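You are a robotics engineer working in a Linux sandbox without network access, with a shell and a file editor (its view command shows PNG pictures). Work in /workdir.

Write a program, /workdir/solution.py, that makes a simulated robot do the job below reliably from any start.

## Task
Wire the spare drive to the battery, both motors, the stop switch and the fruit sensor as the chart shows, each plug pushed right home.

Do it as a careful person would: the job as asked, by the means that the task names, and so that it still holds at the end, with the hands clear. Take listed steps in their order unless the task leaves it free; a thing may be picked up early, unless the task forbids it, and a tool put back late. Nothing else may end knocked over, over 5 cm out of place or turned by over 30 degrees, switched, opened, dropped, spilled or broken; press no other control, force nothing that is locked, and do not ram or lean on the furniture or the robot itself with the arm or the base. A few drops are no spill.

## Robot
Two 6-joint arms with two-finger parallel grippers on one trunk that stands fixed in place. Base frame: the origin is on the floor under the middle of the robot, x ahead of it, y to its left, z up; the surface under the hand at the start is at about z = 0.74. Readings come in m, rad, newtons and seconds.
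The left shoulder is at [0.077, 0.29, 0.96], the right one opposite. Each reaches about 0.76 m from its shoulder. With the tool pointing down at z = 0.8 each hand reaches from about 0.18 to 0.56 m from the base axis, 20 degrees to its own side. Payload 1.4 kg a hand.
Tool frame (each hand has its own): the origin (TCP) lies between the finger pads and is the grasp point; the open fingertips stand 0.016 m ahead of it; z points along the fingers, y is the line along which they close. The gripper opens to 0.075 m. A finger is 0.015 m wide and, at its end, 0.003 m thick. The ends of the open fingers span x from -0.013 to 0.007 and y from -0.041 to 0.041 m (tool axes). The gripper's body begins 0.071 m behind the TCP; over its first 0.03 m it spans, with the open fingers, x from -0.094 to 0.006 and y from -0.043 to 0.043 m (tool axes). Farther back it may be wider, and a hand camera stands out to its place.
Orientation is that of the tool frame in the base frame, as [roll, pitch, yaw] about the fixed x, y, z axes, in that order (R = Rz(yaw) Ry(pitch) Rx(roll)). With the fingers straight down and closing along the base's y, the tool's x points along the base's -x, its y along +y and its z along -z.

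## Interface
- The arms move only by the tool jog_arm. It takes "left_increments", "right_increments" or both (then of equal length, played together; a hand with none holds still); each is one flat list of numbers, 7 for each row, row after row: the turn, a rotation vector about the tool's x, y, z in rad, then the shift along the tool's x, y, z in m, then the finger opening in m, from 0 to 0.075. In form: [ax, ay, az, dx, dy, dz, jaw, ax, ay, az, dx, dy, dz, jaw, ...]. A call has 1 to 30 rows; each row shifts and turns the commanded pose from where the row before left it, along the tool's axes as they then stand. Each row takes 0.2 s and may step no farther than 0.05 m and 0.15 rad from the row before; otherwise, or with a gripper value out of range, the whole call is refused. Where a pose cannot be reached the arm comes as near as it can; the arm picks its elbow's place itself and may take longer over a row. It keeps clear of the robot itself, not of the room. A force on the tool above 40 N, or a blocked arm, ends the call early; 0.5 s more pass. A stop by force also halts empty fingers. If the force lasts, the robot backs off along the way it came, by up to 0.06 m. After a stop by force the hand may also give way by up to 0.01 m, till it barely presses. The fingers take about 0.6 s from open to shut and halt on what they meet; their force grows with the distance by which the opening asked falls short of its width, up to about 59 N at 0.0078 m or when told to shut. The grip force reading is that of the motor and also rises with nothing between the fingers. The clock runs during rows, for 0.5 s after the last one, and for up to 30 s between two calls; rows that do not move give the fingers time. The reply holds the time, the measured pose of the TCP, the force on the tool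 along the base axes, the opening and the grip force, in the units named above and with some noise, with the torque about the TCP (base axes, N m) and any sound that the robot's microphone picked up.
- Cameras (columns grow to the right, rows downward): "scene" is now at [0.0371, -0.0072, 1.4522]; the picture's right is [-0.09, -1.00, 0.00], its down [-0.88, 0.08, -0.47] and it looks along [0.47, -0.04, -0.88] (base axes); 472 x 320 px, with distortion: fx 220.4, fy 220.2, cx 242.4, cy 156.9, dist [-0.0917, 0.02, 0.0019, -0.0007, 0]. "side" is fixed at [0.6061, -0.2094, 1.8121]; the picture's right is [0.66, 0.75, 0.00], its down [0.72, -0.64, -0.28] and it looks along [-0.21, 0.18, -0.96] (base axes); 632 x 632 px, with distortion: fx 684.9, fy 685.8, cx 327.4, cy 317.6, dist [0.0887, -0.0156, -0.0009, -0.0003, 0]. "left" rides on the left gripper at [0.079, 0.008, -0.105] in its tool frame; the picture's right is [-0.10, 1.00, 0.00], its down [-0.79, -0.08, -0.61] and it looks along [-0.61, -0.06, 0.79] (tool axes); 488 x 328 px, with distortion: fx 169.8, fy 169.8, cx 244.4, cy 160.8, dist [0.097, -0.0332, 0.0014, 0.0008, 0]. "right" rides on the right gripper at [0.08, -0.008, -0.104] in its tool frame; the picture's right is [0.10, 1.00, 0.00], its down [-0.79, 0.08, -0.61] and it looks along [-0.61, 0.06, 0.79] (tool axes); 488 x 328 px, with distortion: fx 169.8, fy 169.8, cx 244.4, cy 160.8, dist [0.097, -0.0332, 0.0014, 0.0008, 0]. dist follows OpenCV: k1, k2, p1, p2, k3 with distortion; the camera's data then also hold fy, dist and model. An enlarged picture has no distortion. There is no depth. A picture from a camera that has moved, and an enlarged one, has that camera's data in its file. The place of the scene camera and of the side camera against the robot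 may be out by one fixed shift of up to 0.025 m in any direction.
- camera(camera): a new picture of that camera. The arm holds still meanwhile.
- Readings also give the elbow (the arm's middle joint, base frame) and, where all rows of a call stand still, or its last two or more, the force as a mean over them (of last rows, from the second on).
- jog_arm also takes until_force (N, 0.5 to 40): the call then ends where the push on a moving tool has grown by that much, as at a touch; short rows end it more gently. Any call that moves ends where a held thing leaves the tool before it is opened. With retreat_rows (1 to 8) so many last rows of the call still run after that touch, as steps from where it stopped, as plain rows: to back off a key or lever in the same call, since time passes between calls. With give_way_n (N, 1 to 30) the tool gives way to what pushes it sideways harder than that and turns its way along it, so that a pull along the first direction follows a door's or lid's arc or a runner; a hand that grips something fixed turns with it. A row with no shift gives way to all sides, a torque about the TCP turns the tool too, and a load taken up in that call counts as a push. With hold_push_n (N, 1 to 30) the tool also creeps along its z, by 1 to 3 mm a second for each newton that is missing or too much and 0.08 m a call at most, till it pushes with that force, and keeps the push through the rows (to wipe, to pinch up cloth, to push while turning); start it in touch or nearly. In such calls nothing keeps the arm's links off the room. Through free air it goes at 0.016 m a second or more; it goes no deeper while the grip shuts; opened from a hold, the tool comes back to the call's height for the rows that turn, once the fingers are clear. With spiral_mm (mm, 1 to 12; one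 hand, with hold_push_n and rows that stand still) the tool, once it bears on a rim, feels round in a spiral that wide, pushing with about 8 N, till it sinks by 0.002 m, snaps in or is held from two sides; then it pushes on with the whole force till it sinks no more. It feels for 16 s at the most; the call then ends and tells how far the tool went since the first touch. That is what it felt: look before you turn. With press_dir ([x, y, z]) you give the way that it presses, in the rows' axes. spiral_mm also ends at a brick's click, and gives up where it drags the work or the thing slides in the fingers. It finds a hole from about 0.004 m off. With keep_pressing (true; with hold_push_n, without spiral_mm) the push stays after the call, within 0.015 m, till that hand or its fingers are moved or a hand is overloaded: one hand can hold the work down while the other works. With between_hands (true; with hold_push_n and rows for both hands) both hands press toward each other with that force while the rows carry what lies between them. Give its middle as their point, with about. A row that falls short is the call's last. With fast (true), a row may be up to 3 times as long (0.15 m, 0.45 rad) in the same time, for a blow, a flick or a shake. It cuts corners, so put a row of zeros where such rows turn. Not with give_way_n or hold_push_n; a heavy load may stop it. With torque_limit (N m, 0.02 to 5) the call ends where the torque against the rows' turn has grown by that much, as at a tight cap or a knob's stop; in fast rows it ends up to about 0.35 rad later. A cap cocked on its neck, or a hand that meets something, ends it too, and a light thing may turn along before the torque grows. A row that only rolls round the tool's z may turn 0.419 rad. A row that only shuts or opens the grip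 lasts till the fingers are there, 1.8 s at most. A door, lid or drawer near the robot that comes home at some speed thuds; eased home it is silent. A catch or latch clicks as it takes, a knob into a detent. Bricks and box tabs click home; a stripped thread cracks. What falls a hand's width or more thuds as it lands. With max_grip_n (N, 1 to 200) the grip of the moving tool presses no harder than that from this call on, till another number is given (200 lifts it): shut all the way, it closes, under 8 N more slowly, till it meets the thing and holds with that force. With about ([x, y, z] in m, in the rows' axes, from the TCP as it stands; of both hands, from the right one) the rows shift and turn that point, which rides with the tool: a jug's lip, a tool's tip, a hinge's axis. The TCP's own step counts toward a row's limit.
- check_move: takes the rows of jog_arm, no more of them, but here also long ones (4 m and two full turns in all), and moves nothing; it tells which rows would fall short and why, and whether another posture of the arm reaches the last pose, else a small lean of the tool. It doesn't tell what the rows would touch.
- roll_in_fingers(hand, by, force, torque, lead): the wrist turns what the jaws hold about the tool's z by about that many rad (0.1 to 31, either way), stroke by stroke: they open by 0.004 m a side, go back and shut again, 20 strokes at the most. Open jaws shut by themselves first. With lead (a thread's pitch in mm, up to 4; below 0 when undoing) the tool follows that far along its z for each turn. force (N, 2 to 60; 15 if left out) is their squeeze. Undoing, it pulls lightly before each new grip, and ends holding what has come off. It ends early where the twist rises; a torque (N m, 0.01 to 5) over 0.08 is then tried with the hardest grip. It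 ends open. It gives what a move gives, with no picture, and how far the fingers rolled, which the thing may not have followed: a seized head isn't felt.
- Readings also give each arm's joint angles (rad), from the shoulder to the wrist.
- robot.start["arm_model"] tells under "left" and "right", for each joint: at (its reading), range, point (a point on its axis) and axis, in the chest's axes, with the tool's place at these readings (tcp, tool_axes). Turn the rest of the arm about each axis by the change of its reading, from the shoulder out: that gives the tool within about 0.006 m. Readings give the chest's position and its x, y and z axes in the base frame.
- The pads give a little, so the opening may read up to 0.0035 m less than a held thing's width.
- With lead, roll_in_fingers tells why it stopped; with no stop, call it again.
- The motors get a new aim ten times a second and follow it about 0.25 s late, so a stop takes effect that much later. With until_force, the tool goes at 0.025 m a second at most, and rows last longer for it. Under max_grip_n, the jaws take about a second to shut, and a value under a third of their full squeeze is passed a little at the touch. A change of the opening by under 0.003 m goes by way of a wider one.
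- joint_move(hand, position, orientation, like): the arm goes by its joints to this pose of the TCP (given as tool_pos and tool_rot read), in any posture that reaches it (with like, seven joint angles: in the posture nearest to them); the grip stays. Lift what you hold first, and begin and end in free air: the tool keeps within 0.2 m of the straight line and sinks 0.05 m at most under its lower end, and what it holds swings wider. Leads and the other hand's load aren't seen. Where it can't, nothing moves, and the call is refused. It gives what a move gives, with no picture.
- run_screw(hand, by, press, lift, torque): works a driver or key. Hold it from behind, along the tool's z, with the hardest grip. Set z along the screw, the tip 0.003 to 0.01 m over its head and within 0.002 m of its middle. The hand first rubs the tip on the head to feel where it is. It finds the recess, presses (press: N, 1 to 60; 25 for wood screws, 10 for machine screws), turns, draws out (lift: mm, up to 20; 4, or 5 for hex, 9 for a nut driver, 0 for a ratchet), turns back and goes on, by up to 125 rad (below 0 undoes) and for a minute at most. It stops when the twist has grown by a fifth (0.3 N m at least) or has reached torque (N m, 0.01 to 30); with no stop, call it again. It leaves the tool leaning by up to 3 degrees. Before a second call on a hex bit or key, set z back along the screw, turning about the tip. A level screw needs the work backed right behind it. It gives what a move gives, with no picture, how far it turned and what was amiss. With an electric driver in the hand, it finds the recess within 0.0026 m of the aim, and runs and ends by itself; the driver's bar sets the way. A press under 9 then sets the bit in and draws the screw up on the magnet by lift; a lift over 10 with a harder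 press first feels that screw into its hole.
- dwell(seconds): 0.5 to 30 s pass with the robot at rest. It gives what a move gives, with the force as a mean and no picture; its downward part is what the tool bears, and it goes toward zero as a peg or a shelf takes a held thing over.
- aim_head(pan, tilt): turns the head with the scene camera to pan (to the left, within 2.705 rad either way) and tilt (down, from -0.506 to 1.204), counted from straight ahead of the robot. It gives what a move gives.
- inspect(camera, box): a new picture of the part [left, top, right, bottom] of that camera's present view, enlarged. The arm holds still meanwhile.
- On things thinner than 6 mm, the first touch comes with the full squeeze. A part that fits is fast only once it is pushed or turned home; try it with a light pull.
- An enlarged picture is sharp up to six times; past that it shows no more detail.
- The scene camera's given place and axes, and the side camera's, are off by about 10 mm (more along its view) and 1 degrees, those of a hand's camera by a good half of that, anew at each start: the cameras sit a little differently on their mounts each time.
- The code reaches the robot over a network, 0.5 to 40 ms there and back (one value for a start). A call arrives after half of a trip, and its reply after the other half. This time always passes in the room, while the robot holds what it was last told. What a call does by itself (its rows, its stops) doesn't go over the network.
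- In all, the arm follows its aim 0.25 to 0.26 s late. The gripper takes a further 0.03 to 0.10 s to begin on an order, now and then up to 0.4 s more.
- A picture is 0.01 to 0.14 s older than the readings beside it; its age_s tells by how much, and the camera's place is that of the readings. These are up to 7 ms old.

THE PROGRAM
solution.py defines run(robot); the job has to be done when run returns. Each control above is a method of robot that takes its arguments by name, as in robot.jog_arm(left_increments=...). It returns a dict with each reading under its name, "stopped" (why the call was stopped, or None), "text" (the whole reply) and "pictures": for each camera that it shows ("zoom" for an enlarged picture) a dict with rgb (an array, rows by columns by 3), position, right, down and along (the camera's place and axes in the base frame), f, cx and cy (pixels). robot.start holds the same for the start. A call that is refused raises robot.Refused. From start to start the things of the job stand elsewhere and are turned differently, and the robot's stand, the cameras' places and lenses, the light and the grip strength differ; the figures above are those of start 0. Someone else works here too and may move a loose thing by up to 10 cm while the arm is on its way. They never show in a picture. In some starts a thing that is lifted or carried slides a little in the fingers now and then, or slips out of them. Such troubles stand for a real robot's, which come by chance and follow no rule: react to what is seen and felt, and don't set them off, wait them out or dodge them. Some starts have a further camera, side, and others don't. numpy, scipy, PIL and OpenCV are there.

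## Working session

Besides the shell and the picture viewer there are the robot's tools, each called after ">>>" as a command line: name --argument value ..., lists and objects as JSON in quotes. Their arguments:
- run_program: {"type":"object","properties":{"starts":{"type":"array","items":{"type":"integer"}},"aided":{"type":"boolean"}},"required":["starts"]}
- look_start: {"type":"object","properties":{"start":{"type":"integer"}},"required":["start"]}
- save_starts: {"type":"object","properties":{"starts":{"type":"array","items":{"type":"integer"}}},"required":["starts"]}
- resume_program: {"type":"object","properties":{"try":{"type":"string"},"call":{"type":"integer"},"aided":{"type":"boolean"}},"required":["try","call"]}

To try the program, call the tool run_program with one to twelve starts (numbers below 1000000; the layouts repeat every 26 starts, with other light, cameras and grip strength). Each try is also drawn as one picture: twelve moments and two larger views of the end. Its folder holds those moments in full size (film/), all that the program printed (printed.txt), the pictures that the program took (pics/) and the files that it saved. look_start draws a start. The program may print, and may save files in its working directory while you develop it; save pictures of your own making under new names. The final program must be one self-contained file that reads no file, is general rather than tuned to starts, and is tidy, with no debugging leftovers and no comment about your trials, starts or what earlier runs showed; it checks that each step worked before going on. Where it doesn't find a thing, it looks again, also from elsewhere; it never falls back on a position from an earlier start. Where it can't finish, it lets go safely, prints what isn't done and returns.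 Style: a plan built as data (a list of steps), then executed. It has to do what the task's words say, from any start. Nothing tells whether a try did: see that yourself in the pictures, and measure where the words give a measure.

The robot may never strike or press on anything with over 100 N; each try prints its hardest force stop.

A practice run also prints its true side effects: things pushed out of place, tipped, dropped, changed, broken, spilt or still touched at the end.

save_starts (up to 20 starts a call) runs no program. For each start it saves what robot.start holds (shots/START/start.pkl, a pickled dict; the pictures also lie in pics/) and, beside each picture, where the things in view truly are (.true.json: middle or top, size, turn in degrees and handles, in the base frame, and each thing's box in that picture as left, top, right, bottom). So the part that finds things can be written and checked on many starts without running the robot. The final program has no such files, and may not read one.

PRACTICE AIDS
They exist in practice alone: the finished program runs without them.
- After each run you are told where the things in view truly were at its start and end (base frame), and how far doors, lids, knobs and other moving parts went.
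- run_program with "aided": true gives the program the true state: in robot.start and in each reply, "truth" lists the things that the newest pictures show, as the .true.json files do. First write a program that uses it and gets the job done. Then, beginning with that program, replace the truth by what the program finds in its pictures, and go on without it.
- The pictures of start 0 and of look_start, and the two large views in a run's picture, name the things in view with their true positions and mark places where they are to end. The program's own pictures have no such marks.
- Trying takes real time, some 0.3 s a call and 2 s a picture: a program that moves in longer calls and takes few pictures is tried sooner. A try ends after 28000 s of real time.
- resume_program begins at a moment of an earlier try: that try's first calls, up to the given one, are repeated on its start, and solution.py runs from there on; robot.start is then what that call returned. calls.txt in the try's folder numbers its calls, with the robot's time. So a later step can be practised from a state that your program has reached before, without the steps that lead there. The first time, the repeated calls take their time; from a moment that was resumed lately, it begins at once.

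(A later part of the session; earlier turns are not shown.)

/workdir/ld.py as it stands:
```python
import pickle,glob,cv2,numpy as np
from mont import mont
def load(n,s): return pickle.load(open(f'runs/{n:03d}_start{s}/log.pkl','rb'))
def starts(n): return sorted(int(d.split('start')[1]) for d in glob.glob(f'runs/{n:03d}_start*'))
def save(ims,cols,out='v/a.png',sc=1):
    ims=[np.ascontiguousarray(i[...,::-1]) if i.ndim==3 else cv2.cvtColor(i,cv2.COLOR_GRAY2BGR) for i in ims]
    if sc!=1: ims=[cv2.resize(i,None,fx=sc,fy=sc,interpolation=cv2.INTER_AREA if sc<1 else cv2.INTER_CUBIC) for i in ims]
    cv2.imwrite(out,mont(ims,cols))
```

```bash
    """The cheapest way to bring one of these plugs to where a taker can pick it up."""
    moves = []
    for hand, plug in product(hands, plugs):
        grasp = choose_grasp(hand, plug, obstacles(survey, but=plug))
        for able in [takers, hands] if grasp else []:
            spot = choose_spot(hand, plug, grasp, able, survey)
            if spot is not None:
                cost = grasp.cost + 8 * norm(spot[:3, 3] - plug.pose[:3, 3]) + 10 * (able is hands)
                moves.append((cost, Move(hand, plug, grasp, None, spot)))
                break
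    return min(moves, key=lambda entry: entry[0], default=(0, None))[1]


def choose_move(hands, colour, sockets, survey):
    """The next thing to do for this lead: insert a plug, or first bring one to a better place."""
    plugs = [plug for plug in survey.loose if plug.colour == colour]
    pairs = [(hand, socket) for hand, socket in product(hands, sockets) if serves(hand, socket)]
    moves = []
    for hand, plug in product({hand for hand, _ in pairs}, plugs):
        grasp = choose_grasp(hand, plug, obstacles(survey, but=plug), to_insert=True)
        for socket in [socket for able, socket in pairs if able is hand and grasp]:
            place = SOCKETS[socket].place
            drag = sum(max(0, norm(other.pose[:3, 3] - place) - CABLE_LENGTH + 0.05)
                       for other in plugs if other is not plug)
            cost = grasp.cost + 10 * drag + 2 * norm(plug.pose[:3, 3] - place)
            moves.append((cost, Move(hand, plug, grasp, socket, None)))
    if not moves:
        return choose_relay(hands, plugs, [hand for hand, _ in pairs], survey)
    move = min(moves, key=lambda entry: entry[0])[1]
    for plug in survey.loose:
        plugs = obstacles(survey, but=plug) + [seated(move.socket), seated(move.socket, 0.03)]
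        near = plug is not move.plug and norm(plug.pose[:3, 3] - SOCKETS[move.socket].place) < 0.08
        if near and not any(choose_grasp(hand, plug, plugs, to_insert=True) for hand in hands):
            clearing = choose_relay(hands, [plug], hands, survey)
            if clearing:
                return clearing
    return move._replace(spot=choose_spot(move.hand, move.plug, move.grasp, hands, survey))
E
cat > src/h_work.py <<'E'

# ---------------------------------------------------------------- handling plugs

CARRY_HEIGHT = 0.075
PIN = shift(PIN_TIP)
PIN_LENGTH = PIN_TIP - PLUG_HALF[0]
HOME_WITHIN = 0.0015
SEATING_FORCES = (14, 18, 23)


class Worker:
    """What one hand does with one plug. `held` is the plug's pose in the tool's frame."""

    def __init__(self, hand, colour, free_sockets):
        self.hand, self.colour, self.free_sockets = hand, colour, free_sockets
        self.held = None

    def take(self, plug, grasp):
        """Comes down on the plug, looking at it anew on the way, and grips it."""
        hand = self.hand
        hand.jaw = grasp.opening
        hover = raised(grasp_pose(plug, grasp), HOVER)
        hand.move(shift(z=max(0, TRAVEL_HEIGHT - hover[2, 3])) @ hover, hover)
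        doubt = np.array([0.2, 0.1, 0.12, 0.007, 0.007, 0.003])
        for height in (0.03, 0.016, 0):
            plug = hand.sight_plug(self.colour, plug, doubt)
            if plug is None:
                raise Setback(f"the {self.colour} plug is not where it was seen")
            doubt = np.array([0.1, 0.05, 0.05, 0.003, 0.002, 0.002])
            goal = raised(grasp_pose(plug, grasp), height)
            hand.move(goal)
            hand.settle(goal, 0.004 if height > 0.02 else 0.0012)
        hand.grip(0)
        self.held = inv(squared(grasp))
        least = 0.013 if grasp.inserts else 0.001
        if not least < hand.read("grip_width") < 0.0175:
            raise Setback(f"the fingers did not shut on the {self.colour} plug alone")

    def check_hold(self, doubt=spread(0.05, 0.003)):
        """Sees how the plug sits in the fingers now."""
        hand = self.hand
        for scale in (1, 3) if hand.read("grip_width") > 0.012 else ():
            plug = hand.sight_plug(self.colour, hand.tool @ self.held, scale * doubt)
            if plug is not None:
                self.held = inv(hand.tool) @ plug
                return
        raise Setback(f"the {self.colour} plug is not properly in the fingers")

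    def carry(self, goal):
        """Lifts the plug with slack in its cable and brings it over the table to this pose."""
        hand = self.hand
        loosened = raised(hand.tool, 0.02)
        x, y, _ = apply(loosened @ self.held, [-0.025, 0, 0])
        lifted = shift(min(x, CLEAR_OF_ROW), y, CARRY_HEIGHT)
        lifted = lifted @ pose(level(loosened @ self.held)[:3, :3])
        hand.move(loosened, lifted @ inv(self.held), goal @ inv(self.held))

    def lay_down(self, spot):
        hand = self.hand
        self.carry(shift(z=CARRY_HEIGHT - spot[2, 3]) @ spot)
        goal = shift(z=0.002) @ spot @ inv(self.held)
        hand.move(goal)
        hand.settle(goal, 0.003)
        self.let_go()

    def let_go(self):
        hand = self.hand
        hand.relax()
        hand.grip(0.028)
        self.held = None
        hand.move(raised(hand.tool, 0.03))

    def sight_pin(self, socket):
        """The pose of the pin's tip in the frame of the socket's mouth, by sight."""
        hand = self.hand
        self.check_hold()
        camera, _ = hand.sight_row(self.free_sockets, spread(0.02, 0.005), NEAR_SEARCH)
        return shift(*-SOCKETS[socket].place) @ camera @ inv(hand.mount) @ self.held @ PIN

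    def aim(self, pin, depth):
        """The tool's pose that brings the pin from where it is seen to this depth in the socket."""
        tip = self.held @ PIN
        return self.hand.tool @ tip @ inv(pin) @ shift(depth) @ inv(tip)

    def push(self, pin, depth, force, **options):
        hand, tip = self.hand, self.held @ PIN
        angles = hand.solve(self.aim(pin, depth), hand.angles)[0]
        hand.press(angles, tip[:3, 3], force * tip[:3, 0], **options)

    def enter(self, socket):
        """Brings the pin into the socket's mouth, looking and correcting step by step."""
        hand = self.hand
        for _ in range(4):
            pin = self.sight_pin(socket)
            for _ in range(4):
                goal = self.aim(pin, -0.005)
                hand.move(goal)
                hand.settle(goal, 0.0012)
                pin = self.sight_pin(socket)
                if norm(pin[1:3, 3]) < 0.0012:
                    break
            for force in (0, 3, 6, 8, 8):
                self.push(pin, max(pin[0, 3], 0) + 0.003, force)
                pin = self.sight_pin(socket)
                aside = norm(pin[1:3, 3])
                if force and pin[0, 3] > 0.003 and aside < 0.001:
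                    return pin
                if aside > 0.004:
                    break
            hand.play([hand.angles], rest=1, pace=2)
            hand.move(hand.tool @ self.held @ shift(-0.012) @ inv(self.held))
        raise Setback(f"the {self.colour} plug does not enter the {socket}")

    def seat(self, socket, pin):
        """Pushes the plug home, harder each time until it goes no deeper."""
        way = [float(part) for part in self.held[:3, 0]]
        for force in SEATING_FORCES:
            self.push(pin, PIN_LENGTH, 11, hold_push_n=force, press_dir=way, keep_pressing=True, rest=8)
            pin = self.sight_pin(socket)
            self.hand.relax()
            if pin[0, 3] > PIN_LENGTH - 0.001:
                break

    def insert(self, socket):
        hand = self.hand
        self.carry(shift(CLEAR_OF_ROW, SOCKETS[socket].place[1], CARRY_HEIGHT))
        self.check_hold(np.array([0.05, 0.12, 0.05, 0.004, 0.002, 0.003]))
        home = seated(socket) @ inv(self.held)
        if clearance(home, 0.016, []) < 0.001 or not hand.reaches(home):
            raise Setback(f"the {self.colour} plug sits askew in the fingers")
        hand.move(seated(socket, 0.035) @ inv(self.held))
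        self.seat(socket, self.enter(socket))
        self.let_go()
        return self.check_seat(socket)

    def check_seat(self, socket):
        """How far the plug in this socket is from home, seen from above it; None if it fell."""
        hand = self.hand
        hand.move(shift(-0.03, 0, 0.07) @ seated(socket) @ GRASPS[0].tool, rest=3)
        others = self.free_sockets - {socket}
        camera, _ = hand.sight_row(others, spread(0.02, 0.005), NEAR_SEARCH)
        view = hand.camera.look(apply(inv(camera) @ seated(socket), corners(0, [0.03, 0.02, 0.015])))
        return sight_gap(view, camera, hand.colours, socket)


# ---------------------------------------------------------------- the job

class Job:
    def __init__(self, robot):
        self.robot = robot
        self.hands = [Hand(robot, "left"), Hand(robot, "right")]
        self.overview = None
        self.filled = set()

    def find_bench(self):
        for hand in self.hands:
            hand.move(hand_pose(PARKING * [1, hand.sign, 1], hand.sign * 0.35, 0))
        self.overview = Overview(self.robot)
        for hand in self.hands:
            hand.rough_bench = self.overview.bench

    def calibrate(self, index):
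        self.hands[index].calibrate()
        self.hands[index].park()

    def wire(self, colour, *sockets):
        for _ in range(12):
            survey = self.overview.survey(self.filled)
            self.filled = set(survey.gaps)
            free = [socket for socket in sockets if socket not in self.filled]
            if not free:
                return
            move = choose_move(self.hands, colour, free, survey)
            if move is None:
                break
            self.perform(move)
        print("not done", colour)

    def perform(self, move):
        worker = Worker(move.hand, move.plug.colour, set(SOCKETS) - self.filled)
        try:
            worker.take(move.plug.pose, move.grasp)
            if move.socket is None:
                worker.lay_down(move.spot)
            elif worker.insert(move.socket) is not None:
                self.filled.add(move.socket)
        except Setback as setback:
            print(setback)
            if worker.held is not None and move.hand.tool[2, 3] > 0.035 and move.spot is not None:
                move.hand.relax()
                worker.lay_down(move.spot)
            else:
                worker.let_go()
        move.hand.park()


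PLAN = [("find_bench",), ("calibrate", 0), ("calibrate", 1)] + [("wire", *line) for line in CHART]


def run(robot):
    job = Job(robot)
    for name, *arguments in PLAN:
        getattr(job, name)(*arguments)
E
python3 - <<'E'
s=open('/workdir/src/e_hand.py').read()
s=s.replace('''    def reaches(self, goal):''','''    def comes_near(self, place):
        """A quick test of whether a place may be in reach at all."""
        return norm(apply(self.rough_bench, place)[:2] - self.chain.pivots[0, :2]) < 0.68

    def reaches(self, goal):''')
open('/workdir/src/e_hand.py','w').write(s)
E
cat > devrun.py <<'E'

# ======== dev logging
import pickle,time,traceback,builtins
np.set_printoptions(precision=4, suppress=True, linewidth=170)
LOG=[];TXT=[];T0=time.process_time();CUR={}
def say(*a): TXT.append(' '.join(str(x) for x in a))
def print(*a): say('PRINT',*a);CUR.setdefault('p',[]).append(' '.join(str(x) for x in a)[:70])
def six(P): g=gap(np.eye(4),P);return np.r_[np.degrees(g[:3]),g[3:]*1e3].round(1)
def pk(v): return dict(jpg=cv2.imencode('.jpg',v.rgb.astype(np.uint8)[...,::-1],[1,97,cv2.IMWRITE_JPEG_SAMPLING_FACTOR,cv2.IMWRITE_JPEG_SAMPLING_FACTOR_444])[1],f=v.f,centre=v.centre,blind=cv2.imencode('.png',v.blind)[1])
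def wrap(owner,name,after=None,before=None):
    f=owner[name] if isinstance(owner,dict) else getattr(owner,name)
    def g(*a,**k):
        if before: before(*a,**k)
        r=f(*a,**k)
        if after: after(r,*a,**k)
        return r
    if isinstance(owner,dict): owner[name]=g
    else: setattr(owner,name,g)
GL=globals()
def _sp(r,*a): CUR['score']=r[1]
def _fp(r,*a): CUR['share']=r[1];CUR['fit']=r[0]
wrap(GL,'search_plug',_sp);wrap(GL,'fit_plug',_fp)
def _find(r,view,colours,colour,guess,doubt):
    LOG.append(dict(k='plug',n=len(TXT),colour=colour,guess=guess,doubt=doubt,found=r,fit=CUR.get('fit'),score=CUR['score'],share=CUR.get('share'),tint=colours.tint,**pk(view)))
    if r is None or CUR['score']<.75 or CUR['share']<.7: say('    weak find',len(LOG)-1,colour,'%.2f %.2f'%(CUR['score'],CUR.get('share',0)),r is not None)
wrap(GL,'find_plug',_find)
def _loc(r,views,camera,prior,doubt,names,reaches):
    CUR['ns']=len(r[1])
    if CUR.get('rows'): LOG.append(dict(k='row',n=len(TXT),views=[pk(v) for v in views],guess=prior,doubt=doubt,names=set(names),found=r[0],sockets=r[1]))
wrap(GL,'locate_camera',_loc)
def _cal(r,h):
    say('cal',h.side,len(h.fixes),np.degrees(h.errors[:9]).round(1),(h.errors[9:12]*1e3).round(1),h.errors[12:]);CUR['rows']=h.side=='right'
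wrap(Hand,'calibrate',_cal)
def _take(h,reply):
    CUR['t']=reply.get('time_s',0)
    for l in reply.get('text','').split('\n'):
        if any(w in l for w in('sound','heard','click','thud','stopped')): say('   TEXT',l)
wrap(Arm,'take_in',before=_take)
def _sur(r,ov,filled):
    say('survey t=%.0f cpu=%.0f'%(CUR['t'],time.process_time()-T0),{k:round(v*1e3,1) for k,v in r.gaps.items()},'LOST' if len(r.gaps)<len(filled) else '',len(r.loose),'MISSING' if len(r.loose)+len(r.gaps)<10 else '')
    LOG.append(dict(k='survey',n=len(TXT),loose=[tuple(p) for p in r.loose],gaps=r.gaps,place=ov.place,tint=ov.colours.tint,views=CUR.pop('tiles'),leads={k:cv2.imencode('.png',(v*255).astype(np.uint8))[1] for k,v in r.leads.items()}))
wrap(Overview,'survey',_sur)
wrap(Overview,'find_plugs',before=lambda ov,view,maps,strip:CUR.setdefault('tiles',[]).append(pk(view)))
def _perf(job,m):
    LOG.append(dict(k='hands',bench=job.hands[0].rough_bench,errors=[h.errors for h in job.hands]))
    say('MOVE call',CUR.get('calls'),m.hand.side,m.plug.colour,six(m.plug.pose),'cov',(m.plug.covered*1e3).round().astype(int),'grasp %.1f'%m.grasp.cost,'->',m.socket,None if m.spot is None else six(m.spot)[2:5]);CUR['moves']=CUR.get('moves',0)+1
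wrap(Job,'perform',before=_perf)
wrap(Hand,'sight_plug',lambda r,h,c,g,d:CUR.get('taking') and r is not None and say('   plug',six(r),'tool z %.1f'%(h.tool[2,3]*1e3)))
wrap(Worker,'take',lambda r,w,*a:(CUR.update(taking=0),say('   gripped',w.hand.read('grip_width'),w.hand.read('grip_force'),six(w.hand.tool)[3:])),lambda *a:CUR.update(taking=1))
wrap(Worker,'sight_pin',lambda r,w,s:say('   pin',six(r),'F',w.hand.read('ft_force'),'held',six(w.held@GRASPS[0].tool),CUR['ns']))
wrap(Worker,'push',before=lambda w,pin,d,f,**k:say('   push',f,k.get('hold_push_n','')))
wrap(Worker,'let_go',before=lambda w:CUR.update(taking=0))
wrap(Arm,'relax',lambda r,h:say('   relaxed',h.read('ft_force')))
wrap(Worker,'check_seat',lambda r,w,s:(say('   SEAT',s,r if r is None else round(r*1e3,1)),CUR.setdefault('seats',[]).append(r if r is None else round(float(r)*1e3,1))))
_run=run
class Counted:
    def __init__(s,r): s.r=r
    def __getattr__(s,n):
        f=getattr(s.r,n)
        if not callable(f) or n=='Refused': return f
        def g(**k): CUR['calls']=CUR.get('calls',0)+1;return f(**k)
        return g
def run(robot):
    try: _run(Counted(robot))
    except Exception: say(traceback.format_exc());builtins.print(traceback.format_exc()[-600:])
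    LOG.append(dict(k='start',start={k:v for k,v in robot.start.items() if k!='pictures'}))
    pickle.dump(LOG,open('log.pkl','wb'));open('log.txt','w').write('\n'.join('%d %s'%x for x in enumerate(TXT)))
    builtins.print('moves',CUR.get('moves'),'cpu %.0f'%(time.process_time()-T0),CUR.get('seats'),CUR.get('p'))
E
sed -i 's/^        tint = np.median/        self.tint = np.median/; s/shades \* looks \* tint/shades * looks * self.tint/' src/c_splug.py
cat > mk.sh <<'E'
#!/bin/bash
cat src/[a-h]_*.py devrun.py $1 > solution.py
E
sed -i 's/\[a-g\]_/[a-h]_/' dev.py; ./mk.sh; python3 -c "
from dev import *
print(len(GRASPS),len(FINGER_SKIN),six(GRASPS[0].tool),GRASPS[0][2:],six(squared(GRASPS[0])),six(GRASPS[40].tool),six(squared(GRASPS[40])))
for s in SOCKETS: print(s,clearance(seated(s)@GRASPS[0].tool,.028,[]))"
```

```text
420 164 [  0.  140.    0.   -9.    0.   13.3] (0.028, (np.float64(-0.01571279704941824), 0.008), np.True_) [  0.  140.    0.   -9.    0.   13.3] [ 20.3 153.8  -4.5   6.3   1.5  14. ] [ -0. 155.   0.   6.   0.  14.]
battery 0.0088657206941026
X motor 0.008535724801316393
POWER port 0.0088657206941026
X port 0.0088657206941026
Y port 0.0088657206941026
STOP port 0.0088657206941026
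SENSOR port 0.0088657206941026
Y motor 0.008535724801316393
stop switch 0.0088657206941026
fruit sensor 0.0088657206941026
```

>>> run_program --starts '[0]'

```text
start 0: the program ran to its end; ended at 40 s after 40 calls; force stops 0; side effects: none; picture: runs/017_start0/film.png
truly, at the start (base frame, m): red lead middle [0.282, 0.125, 0.743]; red plug middle [0.293, 0.357, 0.748], turned 135.0 degrees; red plug middle [0.271, -0.108, 0.748], turned 51.0 degrees; blue lead middle [0.432, -0.202, 0.743]; blue plug middle [0.451, 0.03, 0.748], turned 39.0 degrees; blue plug middle [0.414, -0.434, 0.748], turned 119.0 degrees; yellow lead middle [0.285, -0.085, 0.743]; yellow plug middle [0.304, 0.147, 0.748], turned 105.0 degrees; yellow plug middle [0.266, -0.317, 0.748], turned 143.0 degrees; white lead middle [0.363, -0.215, 0.743]; white plug middle [0.366, 0.018, 0.748], turned 82.0 degrees; white plug middle [0.36, -0.448, 0.748], turned 51.0 degrees; green lead middle [0.422, 0.232, 0.743]; green plug middle [0.439, 0.465, 0.748], turned 60.0 degrees; green plug middle [0.404, 0.0, 0.748], turned 64.0 degrees
truly, at the end (base frame, m): red lead middle [0.282, 0.125, 0.743]; red plug middle [0.293, 0.357, 0.748], turned 135.0 degrees; red plug middle [0.271, -0.108, 0.748], turned 51.0 degrees; blue lead middle [0.432, -0.202, 0.743]; blue plug middle [0.451, 0.03, 0.748], turned 39.0 degrees; blue plug middle [0.414, -0.434, 0.748], turned 119.0 degrees; yellow lead middle [0.285, -0.085, 0.743]; yellow plug middle [0.304, 0.147, 0.748], turned 105.0 degrees; yellow plug middle [0.266, -0.317, 0.748], turned 143.0 degrees; white lead middle [0.363, -0.215, 0.743]; white plug middle [0.366, 0.018, 0.748], turned 82.0 degrees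; white plug middle [0.36, -0.448, 0.748], turned 51.0 degrees; green lead middle [0.422, 0.232, 0.743]; green plug middle [0.439, 0.465, 0.748], turned 60.0 degrees; green plug middle [0.404, 0.0, 0.748], turned 64.0 degrees
Traceback (most recent call last):
  File "solution.py", line 1342, in run
    try: _run(Counted(robot))
         ~~~~^^^^^^^^^^^^^^^^
  File "solution.py", line 1278, in run
    getattr(job, name)(*arguments)
    ~~~~~~~~~~~~~~~~~~^^^^^^^^^^^^
  File "solution.py", line 1239, in calibrate
    self.hands[index].park()
    ~~~~~~~~~~~~~~~~~~~~~~^^
  File "solution.py", line 782, in park
    self.move(*[above] * (z < TRAVEL_HEIGHT), inv(self.rough_bench) @ aside)
               ~~~~~~~~^~~~~~~~~~~~~~~~~~~~~
TypeError: can't multiply sequence by non-int of type 'numpy.bool'

moves None cpu 5 None None
```

```bash
cd /workdir && ls && wc -l src/*.py devrun.py dev.py && cat src/a_head.py src/b_view.py
```

```text
ba.pkl
ba.py
ba2.pkl
ba2.py
base0.py
dev.py
devrun.py
emb.py
exp1.py
exp2.py
exp3.py
exp4.py
exp5.py
exp6.py
exp7.py
exp8.py
geo1.py
kin.py
kinlib.py
ld.py
mk.sh
mont.py
pics
q.py
runs
shots
show.py
solution.py
src
start0
t1.py
t2.pkl
t2.py
t3.py
t4.py
t5.py
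v
  113 src/a_head.py
  106 src/b_view.py
  133 src/c_row.py
  121 src/c_splug.py
  136 src/d_arm.py
  173 src/e_hand.py
  115 src/f_survey.py
  178 src/g_plan.py
  203 src/h_work.py
   68 devrun.py
   35 dev.py
 1381 total
"""Wires the packer drive to the battery, both motors, the stop switch and the fruit sensor.

Places are given in the bench frame: its origin is on the table under the drive's middle port,
x points into the fronts of the units, y to the left along their row and z up. A pose is a 4 x 4
matrix. A plug's frame has its origin in the middle of its body and x along its pin.
"""
from collections import namedtuple
from itertools import product

import cv2
import numpy as np
from scipy.optimize import least_squares
from scipy.spatial.distance import cdist
from scipy.spatial.transform import Rotation
from scipy.special import softmax

# ---------------------------------------------------------------- the job and its parts

# The wiring chart: lead, port of the drive, unit.
CHART = [
    ("red", "POWER port", "battery"),
    ("blue", "X port", "X motor"),
    ("yellow", "Y port", "Y motor"),
    ("white", "STOP port", "stop switch"),
    ("green", "SENSOR port", "fruit sensor"),
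]

# The units, screwed down in one row. `top` is the box of what stands on a unit: x, half width, z.
Unit = namedtuple("Unit", "y width height depth rgb top")
BATTERY = Unit(0.320, 0.110, 0.078, 0.070, (75, 75, 82), (0.000, 0.055, 0.094))
X_MOTOR = Unit(0.198, 0.070, 0.074, 0.069, (150, 143, 130), (0.005, 0.029, 0.122))
DRIVE = Unit(0.000, 0.2595, 0.079, 0.072, (42, 40, 46), (0.030, 0.125, 0.092))
Y_MOTOR = X_MOTOR._replace(y=-0.198)
STOP = Unit(-0.295, 0.062, 0.074, 0.060, (200, 155, 20), (0.008, 0.022, 0.102))
SENSOR = Unit(-0.385, 0.056, 0.074, 0.050, (35, 75, 140), (0.015, 0.010, 0.114))
UNITS = [BATTERY, X_MOTOR, DRIVE, Y_MOTOR, STOP, SENSOR]
UNIT_ROUNDING = 0.0035
TABLE_RGB = (190, 172, 140)
TABLE_Z = 0.74
TABLE_FRONT, TABLE_HALF_WIDTH = -0.255, 0.6
CABLE_LENGTH = 0.42

Socket = namedtuple("Socket", "unit place")
SOCKETS = {name: Socket(unit, np.array([0.0, unit.y + y, 0.040])) for name, unit, y in [
    ("battery", BATTERY, 0), ("X motor", X_MOTOR, 0), ("POWER port", DRIVE, 0.10),
    ("X port", DRIVE, 0.05), ("Y port", DRIVE, 0), ("STOP port", DRIVE, -0.05),
    ("SENSOR port", DRIVE, -0.10), ("Y motor", Y_MOTOR, 0), ("stop switch", STOP, 0),
    ("fruit sensor", SENSOR, 0)]}
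HOLE_RADIUS, RIM_RADIUS = 0.0033, 0.0039


class Setback(Exception):
    """A step went wrong, so that the table has to be looked at anew."""


# ---------------------------------------------------------------- geometry

inv = np.linalg.inv
norm = np.linalg.norm


def pose(rotation=np.eye(3), place=(0, 0, 0)):
    result = np.eye(4)
    result[:3, :3], result[:3, 3] = rotation, place
    return result


def turn(x=0.0, y=0.0, z=0.0):
    return pose(Rotation.from_rotvec([x, y, z]).as_matrix())


def shift(x=0.0, y=0.0, z=0.0):
    return pose(place=(x, y, z))


def nudge(six):
    """The pose for a rotation vector followed by a shift."""
    return pose(Rotation.from_rotvec(six[:3]).as_matrix(), six[3:6])


def gap(first, second):
    """What leads from one pose to another, in the axes of the first: the inverse of nudge."""
    step = inv(first) @ second
    return np.r_[Rotation.from_matrix(step[:3, :3]).as_rotvec(), step[:3, 3]]


def apply(frame, points):
    return np.asarray(points) @ frame[:3, :3].T + frame[:3, 3]


def corners(middle, half_size):
    return middle + np.array(list(product((-1, 1), repeat=3))) * half_size


def unit_length(vectors):
    return vectors / norm(vectors, axis=-1, keepdims=True)


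def spread(radians, metres):
    return np.r_[np.broadcast_to(radians, 3), np.broadcast_to(metres, 3)]


def fit_pose(start, misfit, prior, doubt, outlier):
    """The pose near `start` with the least misfit; `prior` is trusted within `doubt`."""
    def residuals(six):
        trial = start @ nudge(six)
        errors = misfit(trial)
        softened = outlier * np.sign(errors) * np.sqrt(np.log1p((errors / outlier) ** 2))
        return np.r_[softened, gap(prior, trial) / doubt]

    found = least_squares(residuals, np.zeros(6), x_scale=spread(1.0, 0.1), max_nfev=25)
    return start @ nudge(found.x)


# ---------------------------------------------------------------- pictures

def sample(image, pixels):
    """The image at an array of pixel places with two or more leading axes."""
    grid = pixels.astype(np.float32).reshape(len(pixels), -1, 2)
    values = cv2.remap(image, grid, None, cv2.INTER_LINEAR, borderMode=cv2.BORDER_REPLICATE)
    return values.reshape(pixels.shape[:-1] + image.shape[2:])


def peak_offset(before, at, after):
    """Where between its neighbours a sampled peak truly lies."""
    return np.clip(0.5 * (before - after) / np.minimum(before - 2 * at + after, -1e-9), -1, 1)


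class Sightings(namedtuple("Sightings", "points normals offsets weights")):
    """Points of a thing, each seen `offset` along `normal` in a picture of focal length 1."""

    def misfit(self, to_camera):
        points = apply(to_camera, self.points)
        along = (points[:, :2] / points[:, 2:] * self.normals).sum(axis=1)
        return (along - self.offsets) * self.weights


class View:
    """An enlarged picture, which is free of distortion. `blind` marks what the gripper hides."""

    def __init__(self, picture):
        self.rgb = picture["rgb"].astype(np.float32)
        self.f = picture["f"]
        self.centre = np.array([picture["cx"], picture["cy"]])
        axes = np.column_stack([picture["right"], picture["down"], picture["along"]])
        self.told_pose = pose(Rotation.from_matrix(axes).as_matrix(), picture["position"])
        self.blind = np.zeros(self.rgb.shape[:2], np.uint8)

    def pixels(self, points):
        """Projects points given in the camera's frame."""
        return points[..., :2] / np.maximum(points[..., 2:], 1e-3) * self.f + self.centre

    def rays(self, pixels):
        flat = (np.asarray(pixels, float) - self.centre) / self.f
        return np.concatenate([flat, np.ones_like(flat[..., :1])], axis=-1)

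    def shows(self, pixels, margin=2):
        size = np.array(self.rgb.shape[1::-1]) - 1
        within = ((pixels > margin) & (pixels < size - margin)).all(axis=-1)
        column, row = np.moveaxis(np.clip(pixels, 0, size).astype(int), -1, 0)
        return within & (self.blind[row, column] == 0)

    def mask_out(self, points, margin):
        """Marks the outline of these camera-frame points as hidden; `margin` is an angle."""
        points = np.column_stack([points[:, :2], np.maximum(points[:, 2], 0.01)])
        outline = cv2.convexHull(np.clip(self.pixels(points), -8000, 8000).astype(np.int32))
        cv2.fillConvexPoly(self.blind, outline, 1)
        cv2.polylines(self.blind, [outline], True, 1, int(2 * margin * self.f) + 1)

    def edges(self, pixels, normals, reach):
        """How far along each normal the strongest edge near each pixel lies, and its strength."""
        steps = np.arange(-reach - 1, reach + 1.01, 0.5)
        across = steps[None, :, None, None] * normals[:, None, None]
        along = np.arange(-2, 3)[None, None, :, None] * (normals[:, ::-1] * [1, -1])[:, None, None]
        profile = sample(self.rgb, pixels[:, None, None] + across + along).mean(axis=2)
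        profile /= profile.mean(axis=(1, 2), keepdims=True) + 30
        slope, steps = norm(profile[:, 2:] - profile[:, :-2], axis=-1), steps[1:-1]
        best = np.argmax(slope * np.exp(-0.5 * (steps / reach) ** 2), axis=1)
        best = np.clip(best, 1, len(steps) - 2)
        around = [slope[np.arange(len(best)), best + k] for k in (-1, 0, 1)]
        return steps[best] + 0.5 * peak_offset(*around), around[1]


    def sight_edges(self, to_camera, points, tangents, reach):
        """Measures a thing's edges near where they are expected; `reach` is an angle."""
        reach = max(2.0, reach * self.f)
        pixels = self.pixels(apply(to_camera, points))
        along = self.pixels(apply(to_camera, points + 1e-4 * tangents)) - pixels
        keep = self.shows(pixels, reach + 4)
        if not keep.any():
            return Sightings(np.zeros((0, 3)), np.zeros((0, 2)), np.zeros(0), np.zeros(0))
        normals = unit_length(along[keep])[:, ::-1] * [1, -1]
        distances, strengths = self.edges(pixels[keep], normals, reach)
        offsets = (self.rays(pixels[keep])[:, :2] * normals).sum(axis=1) + distances / self.f
        return Sightings(points[keep], normals, offsets, (strengths > 0.05) * self.f / 0.8)


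class Camera:
    def __init__(self, robot, name):
        self.robot, self.name = robot, name
        picture = robot.start["pictures"][name]
        self.size = np.array(picture["rgb"].shape[1::-1])
        self.lens = np.array([[picture["f"], 0, picture["cx"]],
                              [0, picture.get("fy", picture["f"]), picture["cy"]], [0, 0, 1]])
        self.distortion = np.array(picture.get("dist", np.zeros(5)), float)

    def look(self, points=None):
        """A picture enlarged on these points of the camera's frame, or of the whole view."""
        low, high = np.zeros(2), self.size
        if points is not None:
            flat = np.clip(points[:, :2] / np.maximum(points[:, 2:], 1e-3), -1.5, 1.5)
            pixels = cv2.projectPoints(np.c_[flat, np.ones(len(flat))], np.zeros(3), np.zeros(3),
                                       self.lens, self.distortion)[0][:, 0]
            size = self.size * np.clip((np.ptp(pixels, axis=0) / self.size).max(), 1 / 6, 1)
            middle = (pixels.min(axis=0) + pixels.max(axis=0)) / 2
            low = np.clip(middle - size / 2, 0, self.size - size)
            high = np.minimum(low + size, self.size)
        reply = self.robot.inspect(camera=self.name, box=[float(v) for v in (*low, *high)])
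        return View(reply["pictures"]["zoom"])
```

```bash
cd /workdir && cat src/c_row.py src/c_splug.py
```

```text
# ---------------------------------------------------------------- finding the row of units

def unit_boxes():
    """Low and high corners of the units, followed by those of what stands on them."""
    low = [(0, u.y - u.width / 2, 0) for u in UNITS]
    high = [(u.depth, u.y + u.width / 2, u.height) for u in UNITS]
    low += [(u.top[0], u.y - u.top[1], u.height) for u in UNITS]
    high += [(u.depth, u.y + u.top[1], u.top[2]) for u in UNITS]
    return np.array(low), np.array(high)


def colour_spots():
    """Points on the units' fronts and on the table round them, with their usual log colour."""
    spots = []
    for unit in UNITS:
        across = unit.y + np.linspace(-1, 1, int(unit.width / 0.009)) * (unit.width / 2 - 0.004)
        spots += [((0, y, z), unit.rgb) for y in across for z in (0.005, 0.016, 0.03, 0.05, 0.069)]
        spots += [((x, y, 0), TABLE_RGB) for y in across for x in (-0.006, -0.02)]
        spots += [((x, unit.y + side * (unit.width / 2 + 0.012), 0), TABLE_RGB)
                  for side in (-1, 1) for x in (-0.006, 0, 0.006)]
    places, colours = zip(*spots)
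    return np.array(places), np.log(np.array(colours) + 20.0)


def rounded_edges():
    """Points on the axes of the units' upright and lower edges, their two faces, and the unit."""
    edges = []
    for index, unit in enumerate(UNITS):
        low, size = BOX_LOW[index], BOX_HIGH[index] - BOX_LOW[index]
        for axis, sides in product(range(3), product((0, 1), repeat=2)):
            others = [k for k in range(3) if k != axis]
            if axis != 2 and sides[1] == 1:
                continue
            faces = np.eye(3)[others] * (2 * np.array(sides)[:, None] - 1)
            for along in np.arange(0.006, size[axis] - 0.005, 0.005):
                place = low - UNIT_ROUNDING * faces.sum(axis=0)
                place[others] += size[others] * sides
                place[axis] += along
                edges.append((place, *faces, index))
    return [np.array(column) for column in zip(*edges)]


BOX_LOW, BOX_HIGH = unit_boxes()
SPOT_PLACES, SPOT_COLOURS = colour_spots()
EDGE_PLACES, EDGE_FACE_A, EDGE_FACE_B, EDGE_UNIT = rounded_edges()


def match_colours(view, camera, doubt):
    """Rough camera pose: the one within `doubt` (bench axes) at which the row's colours fit."""
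    random = np.random.default_rng(0)
    image = cv2.GaussianBlur(np.log(view.rgb + 20), (0, 0), 1.5)
    eye = camera[:3, 3]
    trials = random.standard_normal((4000, 6))
    for _ in range(8):
        turns = Rotation.from_rotvec(trials[:, :3] * doubt[:3]).as_matrix() @ camera[:3, :3]
        pixels = view.pixels((SPOT_PLACES - eye - (trials[:, 3:] * doubt[3:])[:, None]) @ turns)
        seen = view.shows(pixels)
        count = seen.sum(axis=1)
        errors = (sample(image, pixels) - SPOT_COLOURS) * seen[..., None]
        errors -= errors.sum(axis=1, keepdims=True) / np.maximum(count, 1)[:, None, None]
        costs = (np.minimum(norm(errors, axis=-1), 0.8) * seen).sum(axis=1)
        costs = (costs + 0.8 * 20) / (count + 20) + 0.002 * (trials ** 2).sum(axis=1)
        best = trials[np.argsort(costs)[:40]]
        trials = random.multivariate_normal(best[:10].mean(axis=0), 1.3 * np.cov(best.T), 800)
    six = best[:10].mean(axis=0) * doubt
    return pose(turn(*six[:3])[:3, :3] @ camera[:3, :3], eye + six[3:])


def find_socket(view, camera, name, reach):
    """The ray (camera frame) to a socket's rim, sought within `reach` of its place, or None."""
    unit, place = SOCKETS[name]
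    cell = 0.0002
    half, small = int((0.0055 + reach) / cell), int(0.0055 / cell)
    steps = np.arange(-half, half + 1) * cell
    front = place + np.stack(np.broadcast_arrays(0, steps[None], steps[:, None]), axis=-1)
    pixels = view.pixels(apply(inv(camera), front))
    if not view.shows(pixels[half, half], margin=0.004 * view.f / norm(place - camera[:3, 3])):
        return None
    radius = np.hypot(*np.meshgrid(*[np.arange(-small, small + 1) * cell] * 2))
    pattern = np.select([radius < HOLE_RADIUS, radius < RIM_RADIUS], [45, 150], np.mean(unit.rgb))
    blur = 0.7 / norm(pixels[[half, half + 1], [half + 1, half]] - pixels[half, half], axis=1)
    pattern = cv2.GaussianBlur(pattern.astype(np.float32), (0, 0), blur[0], sigmaY=blur[1])
    scores = cv2.matchTemplate(sample(view.rgb.mean(axis=2), pixels), pattern, cv2.TM_CCOEFF_NORMED)
    _, score, _, (column, row) = cv2.minMaxLoc(scores)
    if score < 0.6 or not 0 < min(column, row) <= max(column, row) < len(scores) - 1:
        return None
    y = column + peak_offset(*scores[row, column - 1:column + 2]) + small - half
    z = row + peak_offset(*scores[row - 1:row + 2, column]) + small - half
    found = apply(inv(camera), place + [0, y * cell, z * cell])
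    return found / found[2]


def sight_sockets(view, camera, names, reach):
    rays = {name: find_socket(view, camera, name, reach) for name in names}
    rays = {name: ray for name, ray in rays.items() if ray is not None}
    points = np.array([SOCKETS[name].place for name in rays for _ in "uv"]).reshape(-1, 3)
    offsets = np.array([ray[:2] for ray in rays.values()]).ravel()
    weights = np.full(len(offsets), view.f / 0.25)
    return Sightings(points, np.tile(np.eye(2), (len(rays), 1)), offsets, weights), set(rays)


def sight_outlines(view, camera, reach):
    """Measures those edges of the units that stand out against the table or the background."""
    eye = camera[:3, 3]
    sight = EDGE_PLACES - eye
    tangents = np.cross(EDGE_FACE_A, EDGE_FACE_B)
    outward = unit_length(np.cross(tangents, sight))
    outward *= np.sign((outward * (EDGE_FACE_A + EDGE_FACE_B)).sum(axis=1))[:, None]
    points = EDGE_PLACES + UNIT_ROUNDING * outward
    on_outline = (sight * EDGE_FACE_A).sum(axis=1) * (sight * EDGE_FACE_B).sum(axis=1) < 0
    ends = [(corner[:, None] - eye) / (points - eye) for corner in (BOX_LOW - 1e-3, BOX_HIGH + 1e-3)]
    crossed = np.minimum(*ends).max(axis=-1) < np.maximum(*ends).min(axis=-1)
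    crossed[EDGE_UNIT, np.arange(len(points))] = False
    keep = on_outline & ~crossed.any(axis=0)
    return view.sight_edges(inv(camera), points[keep], tangents[keep], reach / norm(eye[[0, 2]]))


def locate_camera(views, camera, prior, doubt, names, reaches):
    """Camera pose from the sockets `names` and the units' edges, and the sockets that fit it."""
    for socket_reach, edge_reach in reaches:
        parts = [sight_sockets(view, camera, names, socket_reach)[0] for view in views]
        if edge_reach:
            parts += [sight_outlines(view, camera, edge_reach) for view in views]
        seen = Sightings(*map(np.concatenate, zip(*parts)))
        camera = fit_pose(camera, lambda trial: seen.misfit(inv(trial)), prior, doubt,
                          outlier=socket_reach / 0.001)
    return camera, set().union(*[sight_sockets(view, camera, names, 0.001)[1] for view in views])


WIDE_SEARCH = [(0.010, 0), (0.006, 0.004), (0.003, 0.0025), (0.002, 0.0015)]
NEAR_SEARCH = [(0.005, 0), (0.003, 0.002), (0.002, 0.0015)]


# ---------------------------------------------------------------- finding plugs

PLUG_HALF = np.array([0.015, 0.008, 0.008])
PLUG_ROUNDING = 0.0028
PIN_TIP = 0.025
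BOOT_RINGS = [(-0.015, 0.005), (-0.025, 0.003)]  # the black cone behind the body: x, radius

# How things look, matt and with a sheen, where the table looks like TABLE_RGB.
PALETTE = {
    "red": [(200, 35, 30), (218, 79, 70)],
    "blue": [(30, 85, 195), (74, 118, 209)],
    "yellow": [(240, 190, 15), (255, 220, 72)],
    "white": [(256, 255, 252)],
    "green": [(25, 145, 65), (75, 171, 97)],
    "black": [(60, 58, 58)],
    "table": [TABLE_RGB],
}


class Colours:
    """Tells the colours of the palette apart in one camera, whose tint is read off the table."""

    def __init__(self, view, camera):
        spots = np.stack(np.meshgrid(np.arange(-0.22, -0.03, 0.004), np.arange(-0.4, 0.4, 0.004),
                                     [0.0]), axis=-1)[:, :, 0]
        pixels = view.pixels(apply(inv(camera), spots))
        self.tint = np.median(sample(view.rgb, pixels)[view.shows(pixels)], axis=0) / TABLE_RGB
        cube = self.features(np.array(list(product(range(2, 256, 4), repeat=3)), np.float32))
        distances = []
        for name, looks in PALETTE.items():
            shades = np.geomspace(0.4 if name == "white" else 0.3, 1.25, 9)[:, None, None]
            looks = self.features(np.minimum(shades * looks * self.tint, 255).reshape(-1, 3))
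            distances.append(cdist(cube, looks, "sqeuclidean").min(axis=1))
        self.shares = dict(zip(PALETTE, softmax(-np.array(distances, np.float32) / 0.01, axis=0)))

    @staticmethod
    def features(rgb):
        return np.log(rgb + 25) @ [[0.25, 0.71, 0.41], [0.25, -0.71, 0.41], [0.25, 0, -0.82]]

    def maps(self, rgb, *names):
        """For each name, how surely each pixel has that colour."""
        cells = (cv2.GaussianBlur(rgb, (0, 0), 0.8) / 4).astype(int) @ [64 * 64, 64, 1]
        return [self.shares[name][cells] for name in names]


def outline(points, eye, rounding):
    """Points along the outline of the rounded hull of `points`, their tangents and normals."""
    sight = unit_length(points.mean(axis=0) - eye)
    plane = np.linalg.svd(sight[None])[2][1:]
    flat = (points - eye) @ plane.T / ((points - eye) @ sight)[:, None]
    hull = points[cv2.convexHull(flat.astype(np.float32), returnPoints=False).ravel()]
    sides = np.roll(hull, -1, axis=0) - hull
    outward = unit_length(np.cross(sides, hull - eye))
    outward *= np.sign((outward * (hull - points.mean(axis=0))).sum(axis=1))[:, None]
    places, normals = [], []
    for first, side, normal, before in zip(hull, sides, outward, np.roll(outward, 1, axis=0)):
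        count = int(norm(np.cross(side, sight)) / 0.001) + 1
        places += [first + side * (step + 0.5) / count for step in range(count)]
        normals += [normal] * count
        if rounding:
            places.append(first)
            normals.append(unit_length(normal + before))
    places = places + rounding * np.array(normals)
    return places, unit_length(np.cross(normals, places - eye)), np.array(normals)


def plug_outlines(eye):
    """What `eye` sees of the outlines of a plug's body and of its boot."""
    angles = np.linspace(0, 2 * np.pi, 20, endpoint=False)
    rings = np.array([(x, r * np.cos(a), r * np.sin(a)) for x, r in BOOT_RINGS for a in angles])
    body = outline(corners(np.zeros(3), PLUG_HALF - PLUG_ROUNDING), eye, PLUG_ROUNDING)
    boot = outline(rings, eye, 0)
    along = np.arange(-0.04, -0.0149, 0.001)
    radii = np.interp(along, *np.transpose(BOOT_RINGS[::-1])) + 0.0005
    off_axis = np.cross(unit_length(body[0] - eye)[:, None], np.outer(along, [1, 0, 0]) - eye)
    clear = (norm(off_axis, axis=-1) > radii).all(axis=1)
    rays = boot[0] - eye
    at_back = eye + rays * (-PLUG_HALF[0] - eye[0]) / rays[:, :1]
    hidden = (eye[0] > -PLUG_HALF[0]) & (abs(at_back[:, 1:]) < PLUG_HALF[1:]).all(axis=1)
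    in_sight = ~hidden & (boot[0][:, 0] > -0.023)
    return [part[clear] for part in body], [part[in_sight] for part in boot]


def search_plug(view, maps, to_camera, doubt):
    """The pose within `doubt` at which a plug's shape covers its colour best, and how well."""
    (body, _, outward), (boot, _, off_boot) = plug_outlines(inv(to_camera)[:3, 3])
    colour, black = maps
    terms = [(body - 0.001 * outward, colour, 0.5), (body * [0.7, 0.4, 0.4], colour, 0.2),
             (body + 0.001 * outward, colour, -0.5),
             (boot - 0.001 * off_boot, black, 0.3), (boot + 0.001 * off_boot, black, -0.2)]
    random = np.random.default_rng(0)
    trials = random.standard_normal((1500, 6))
    for _ in range(7):
        turns = to_camera[:3, :3] @ Rotation.from_rotvec(trials[:, :3] * doubt[:3]).as_matrix()
        places = apply(to_camera, trials[:, 3:] * doubt[3:])[:, None]
        scores = sum(weight * sample(image, view.pixels(points @ turns.transpose(0, 2, 1) + places))
                     .mean(axis=1) for points, image, weight in terms if len(points))
        order = np.argsort(0.004 * (trials ** 2).sum(axis=1) - scores)[:30]
        best, score = trials[order], scores[order[0]]
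        trials = random.multivariate_normal(best[:10].mean(axis=0), 1.3 * np.cov(best.T), 400)
    return to_camera @ nudge(best[:10].mean(axis=0) * doubt), score


def fit_plug(view, to_camera, prior, doubt):
    """The plug's pose in the camera's frame from its edges, and the share of them that fit."""
    for reach in (0.0015, 0.001, 0.0006):
        points, tangents, _ = map(np.concatenate, zip(*plug_outlines(inv(to_camera)[:3, 3])))
        seen = view.sight_edges(to_camera, points, tangents, reach / norm(to_camera[:3, 3]))
        seen = seen._replace(weights=seen.weights / 2)
        to_camera = fit_pose(to_camera, seen.misfit, prior, doubt, outlier=reach / 0.0006)
    return to_camera, np.sum((abs(seen.misfit(to_camera)) < 1) & (seen.weights > 0)) / len(points)


def find_plug(view, colours, colour, guess, doubt):
    """The pose of a plug of this colour within `doubt` of `guess` (camera frame), or None."""
    found, score = search_plug(view, colours.maps(view.rgb, colour, "black"), guess, doubt)
    if score < 0.5:
        return None
    found, share = fit_plug(view, found, guess, doubt)
    return found if share > 0.45 else None
```

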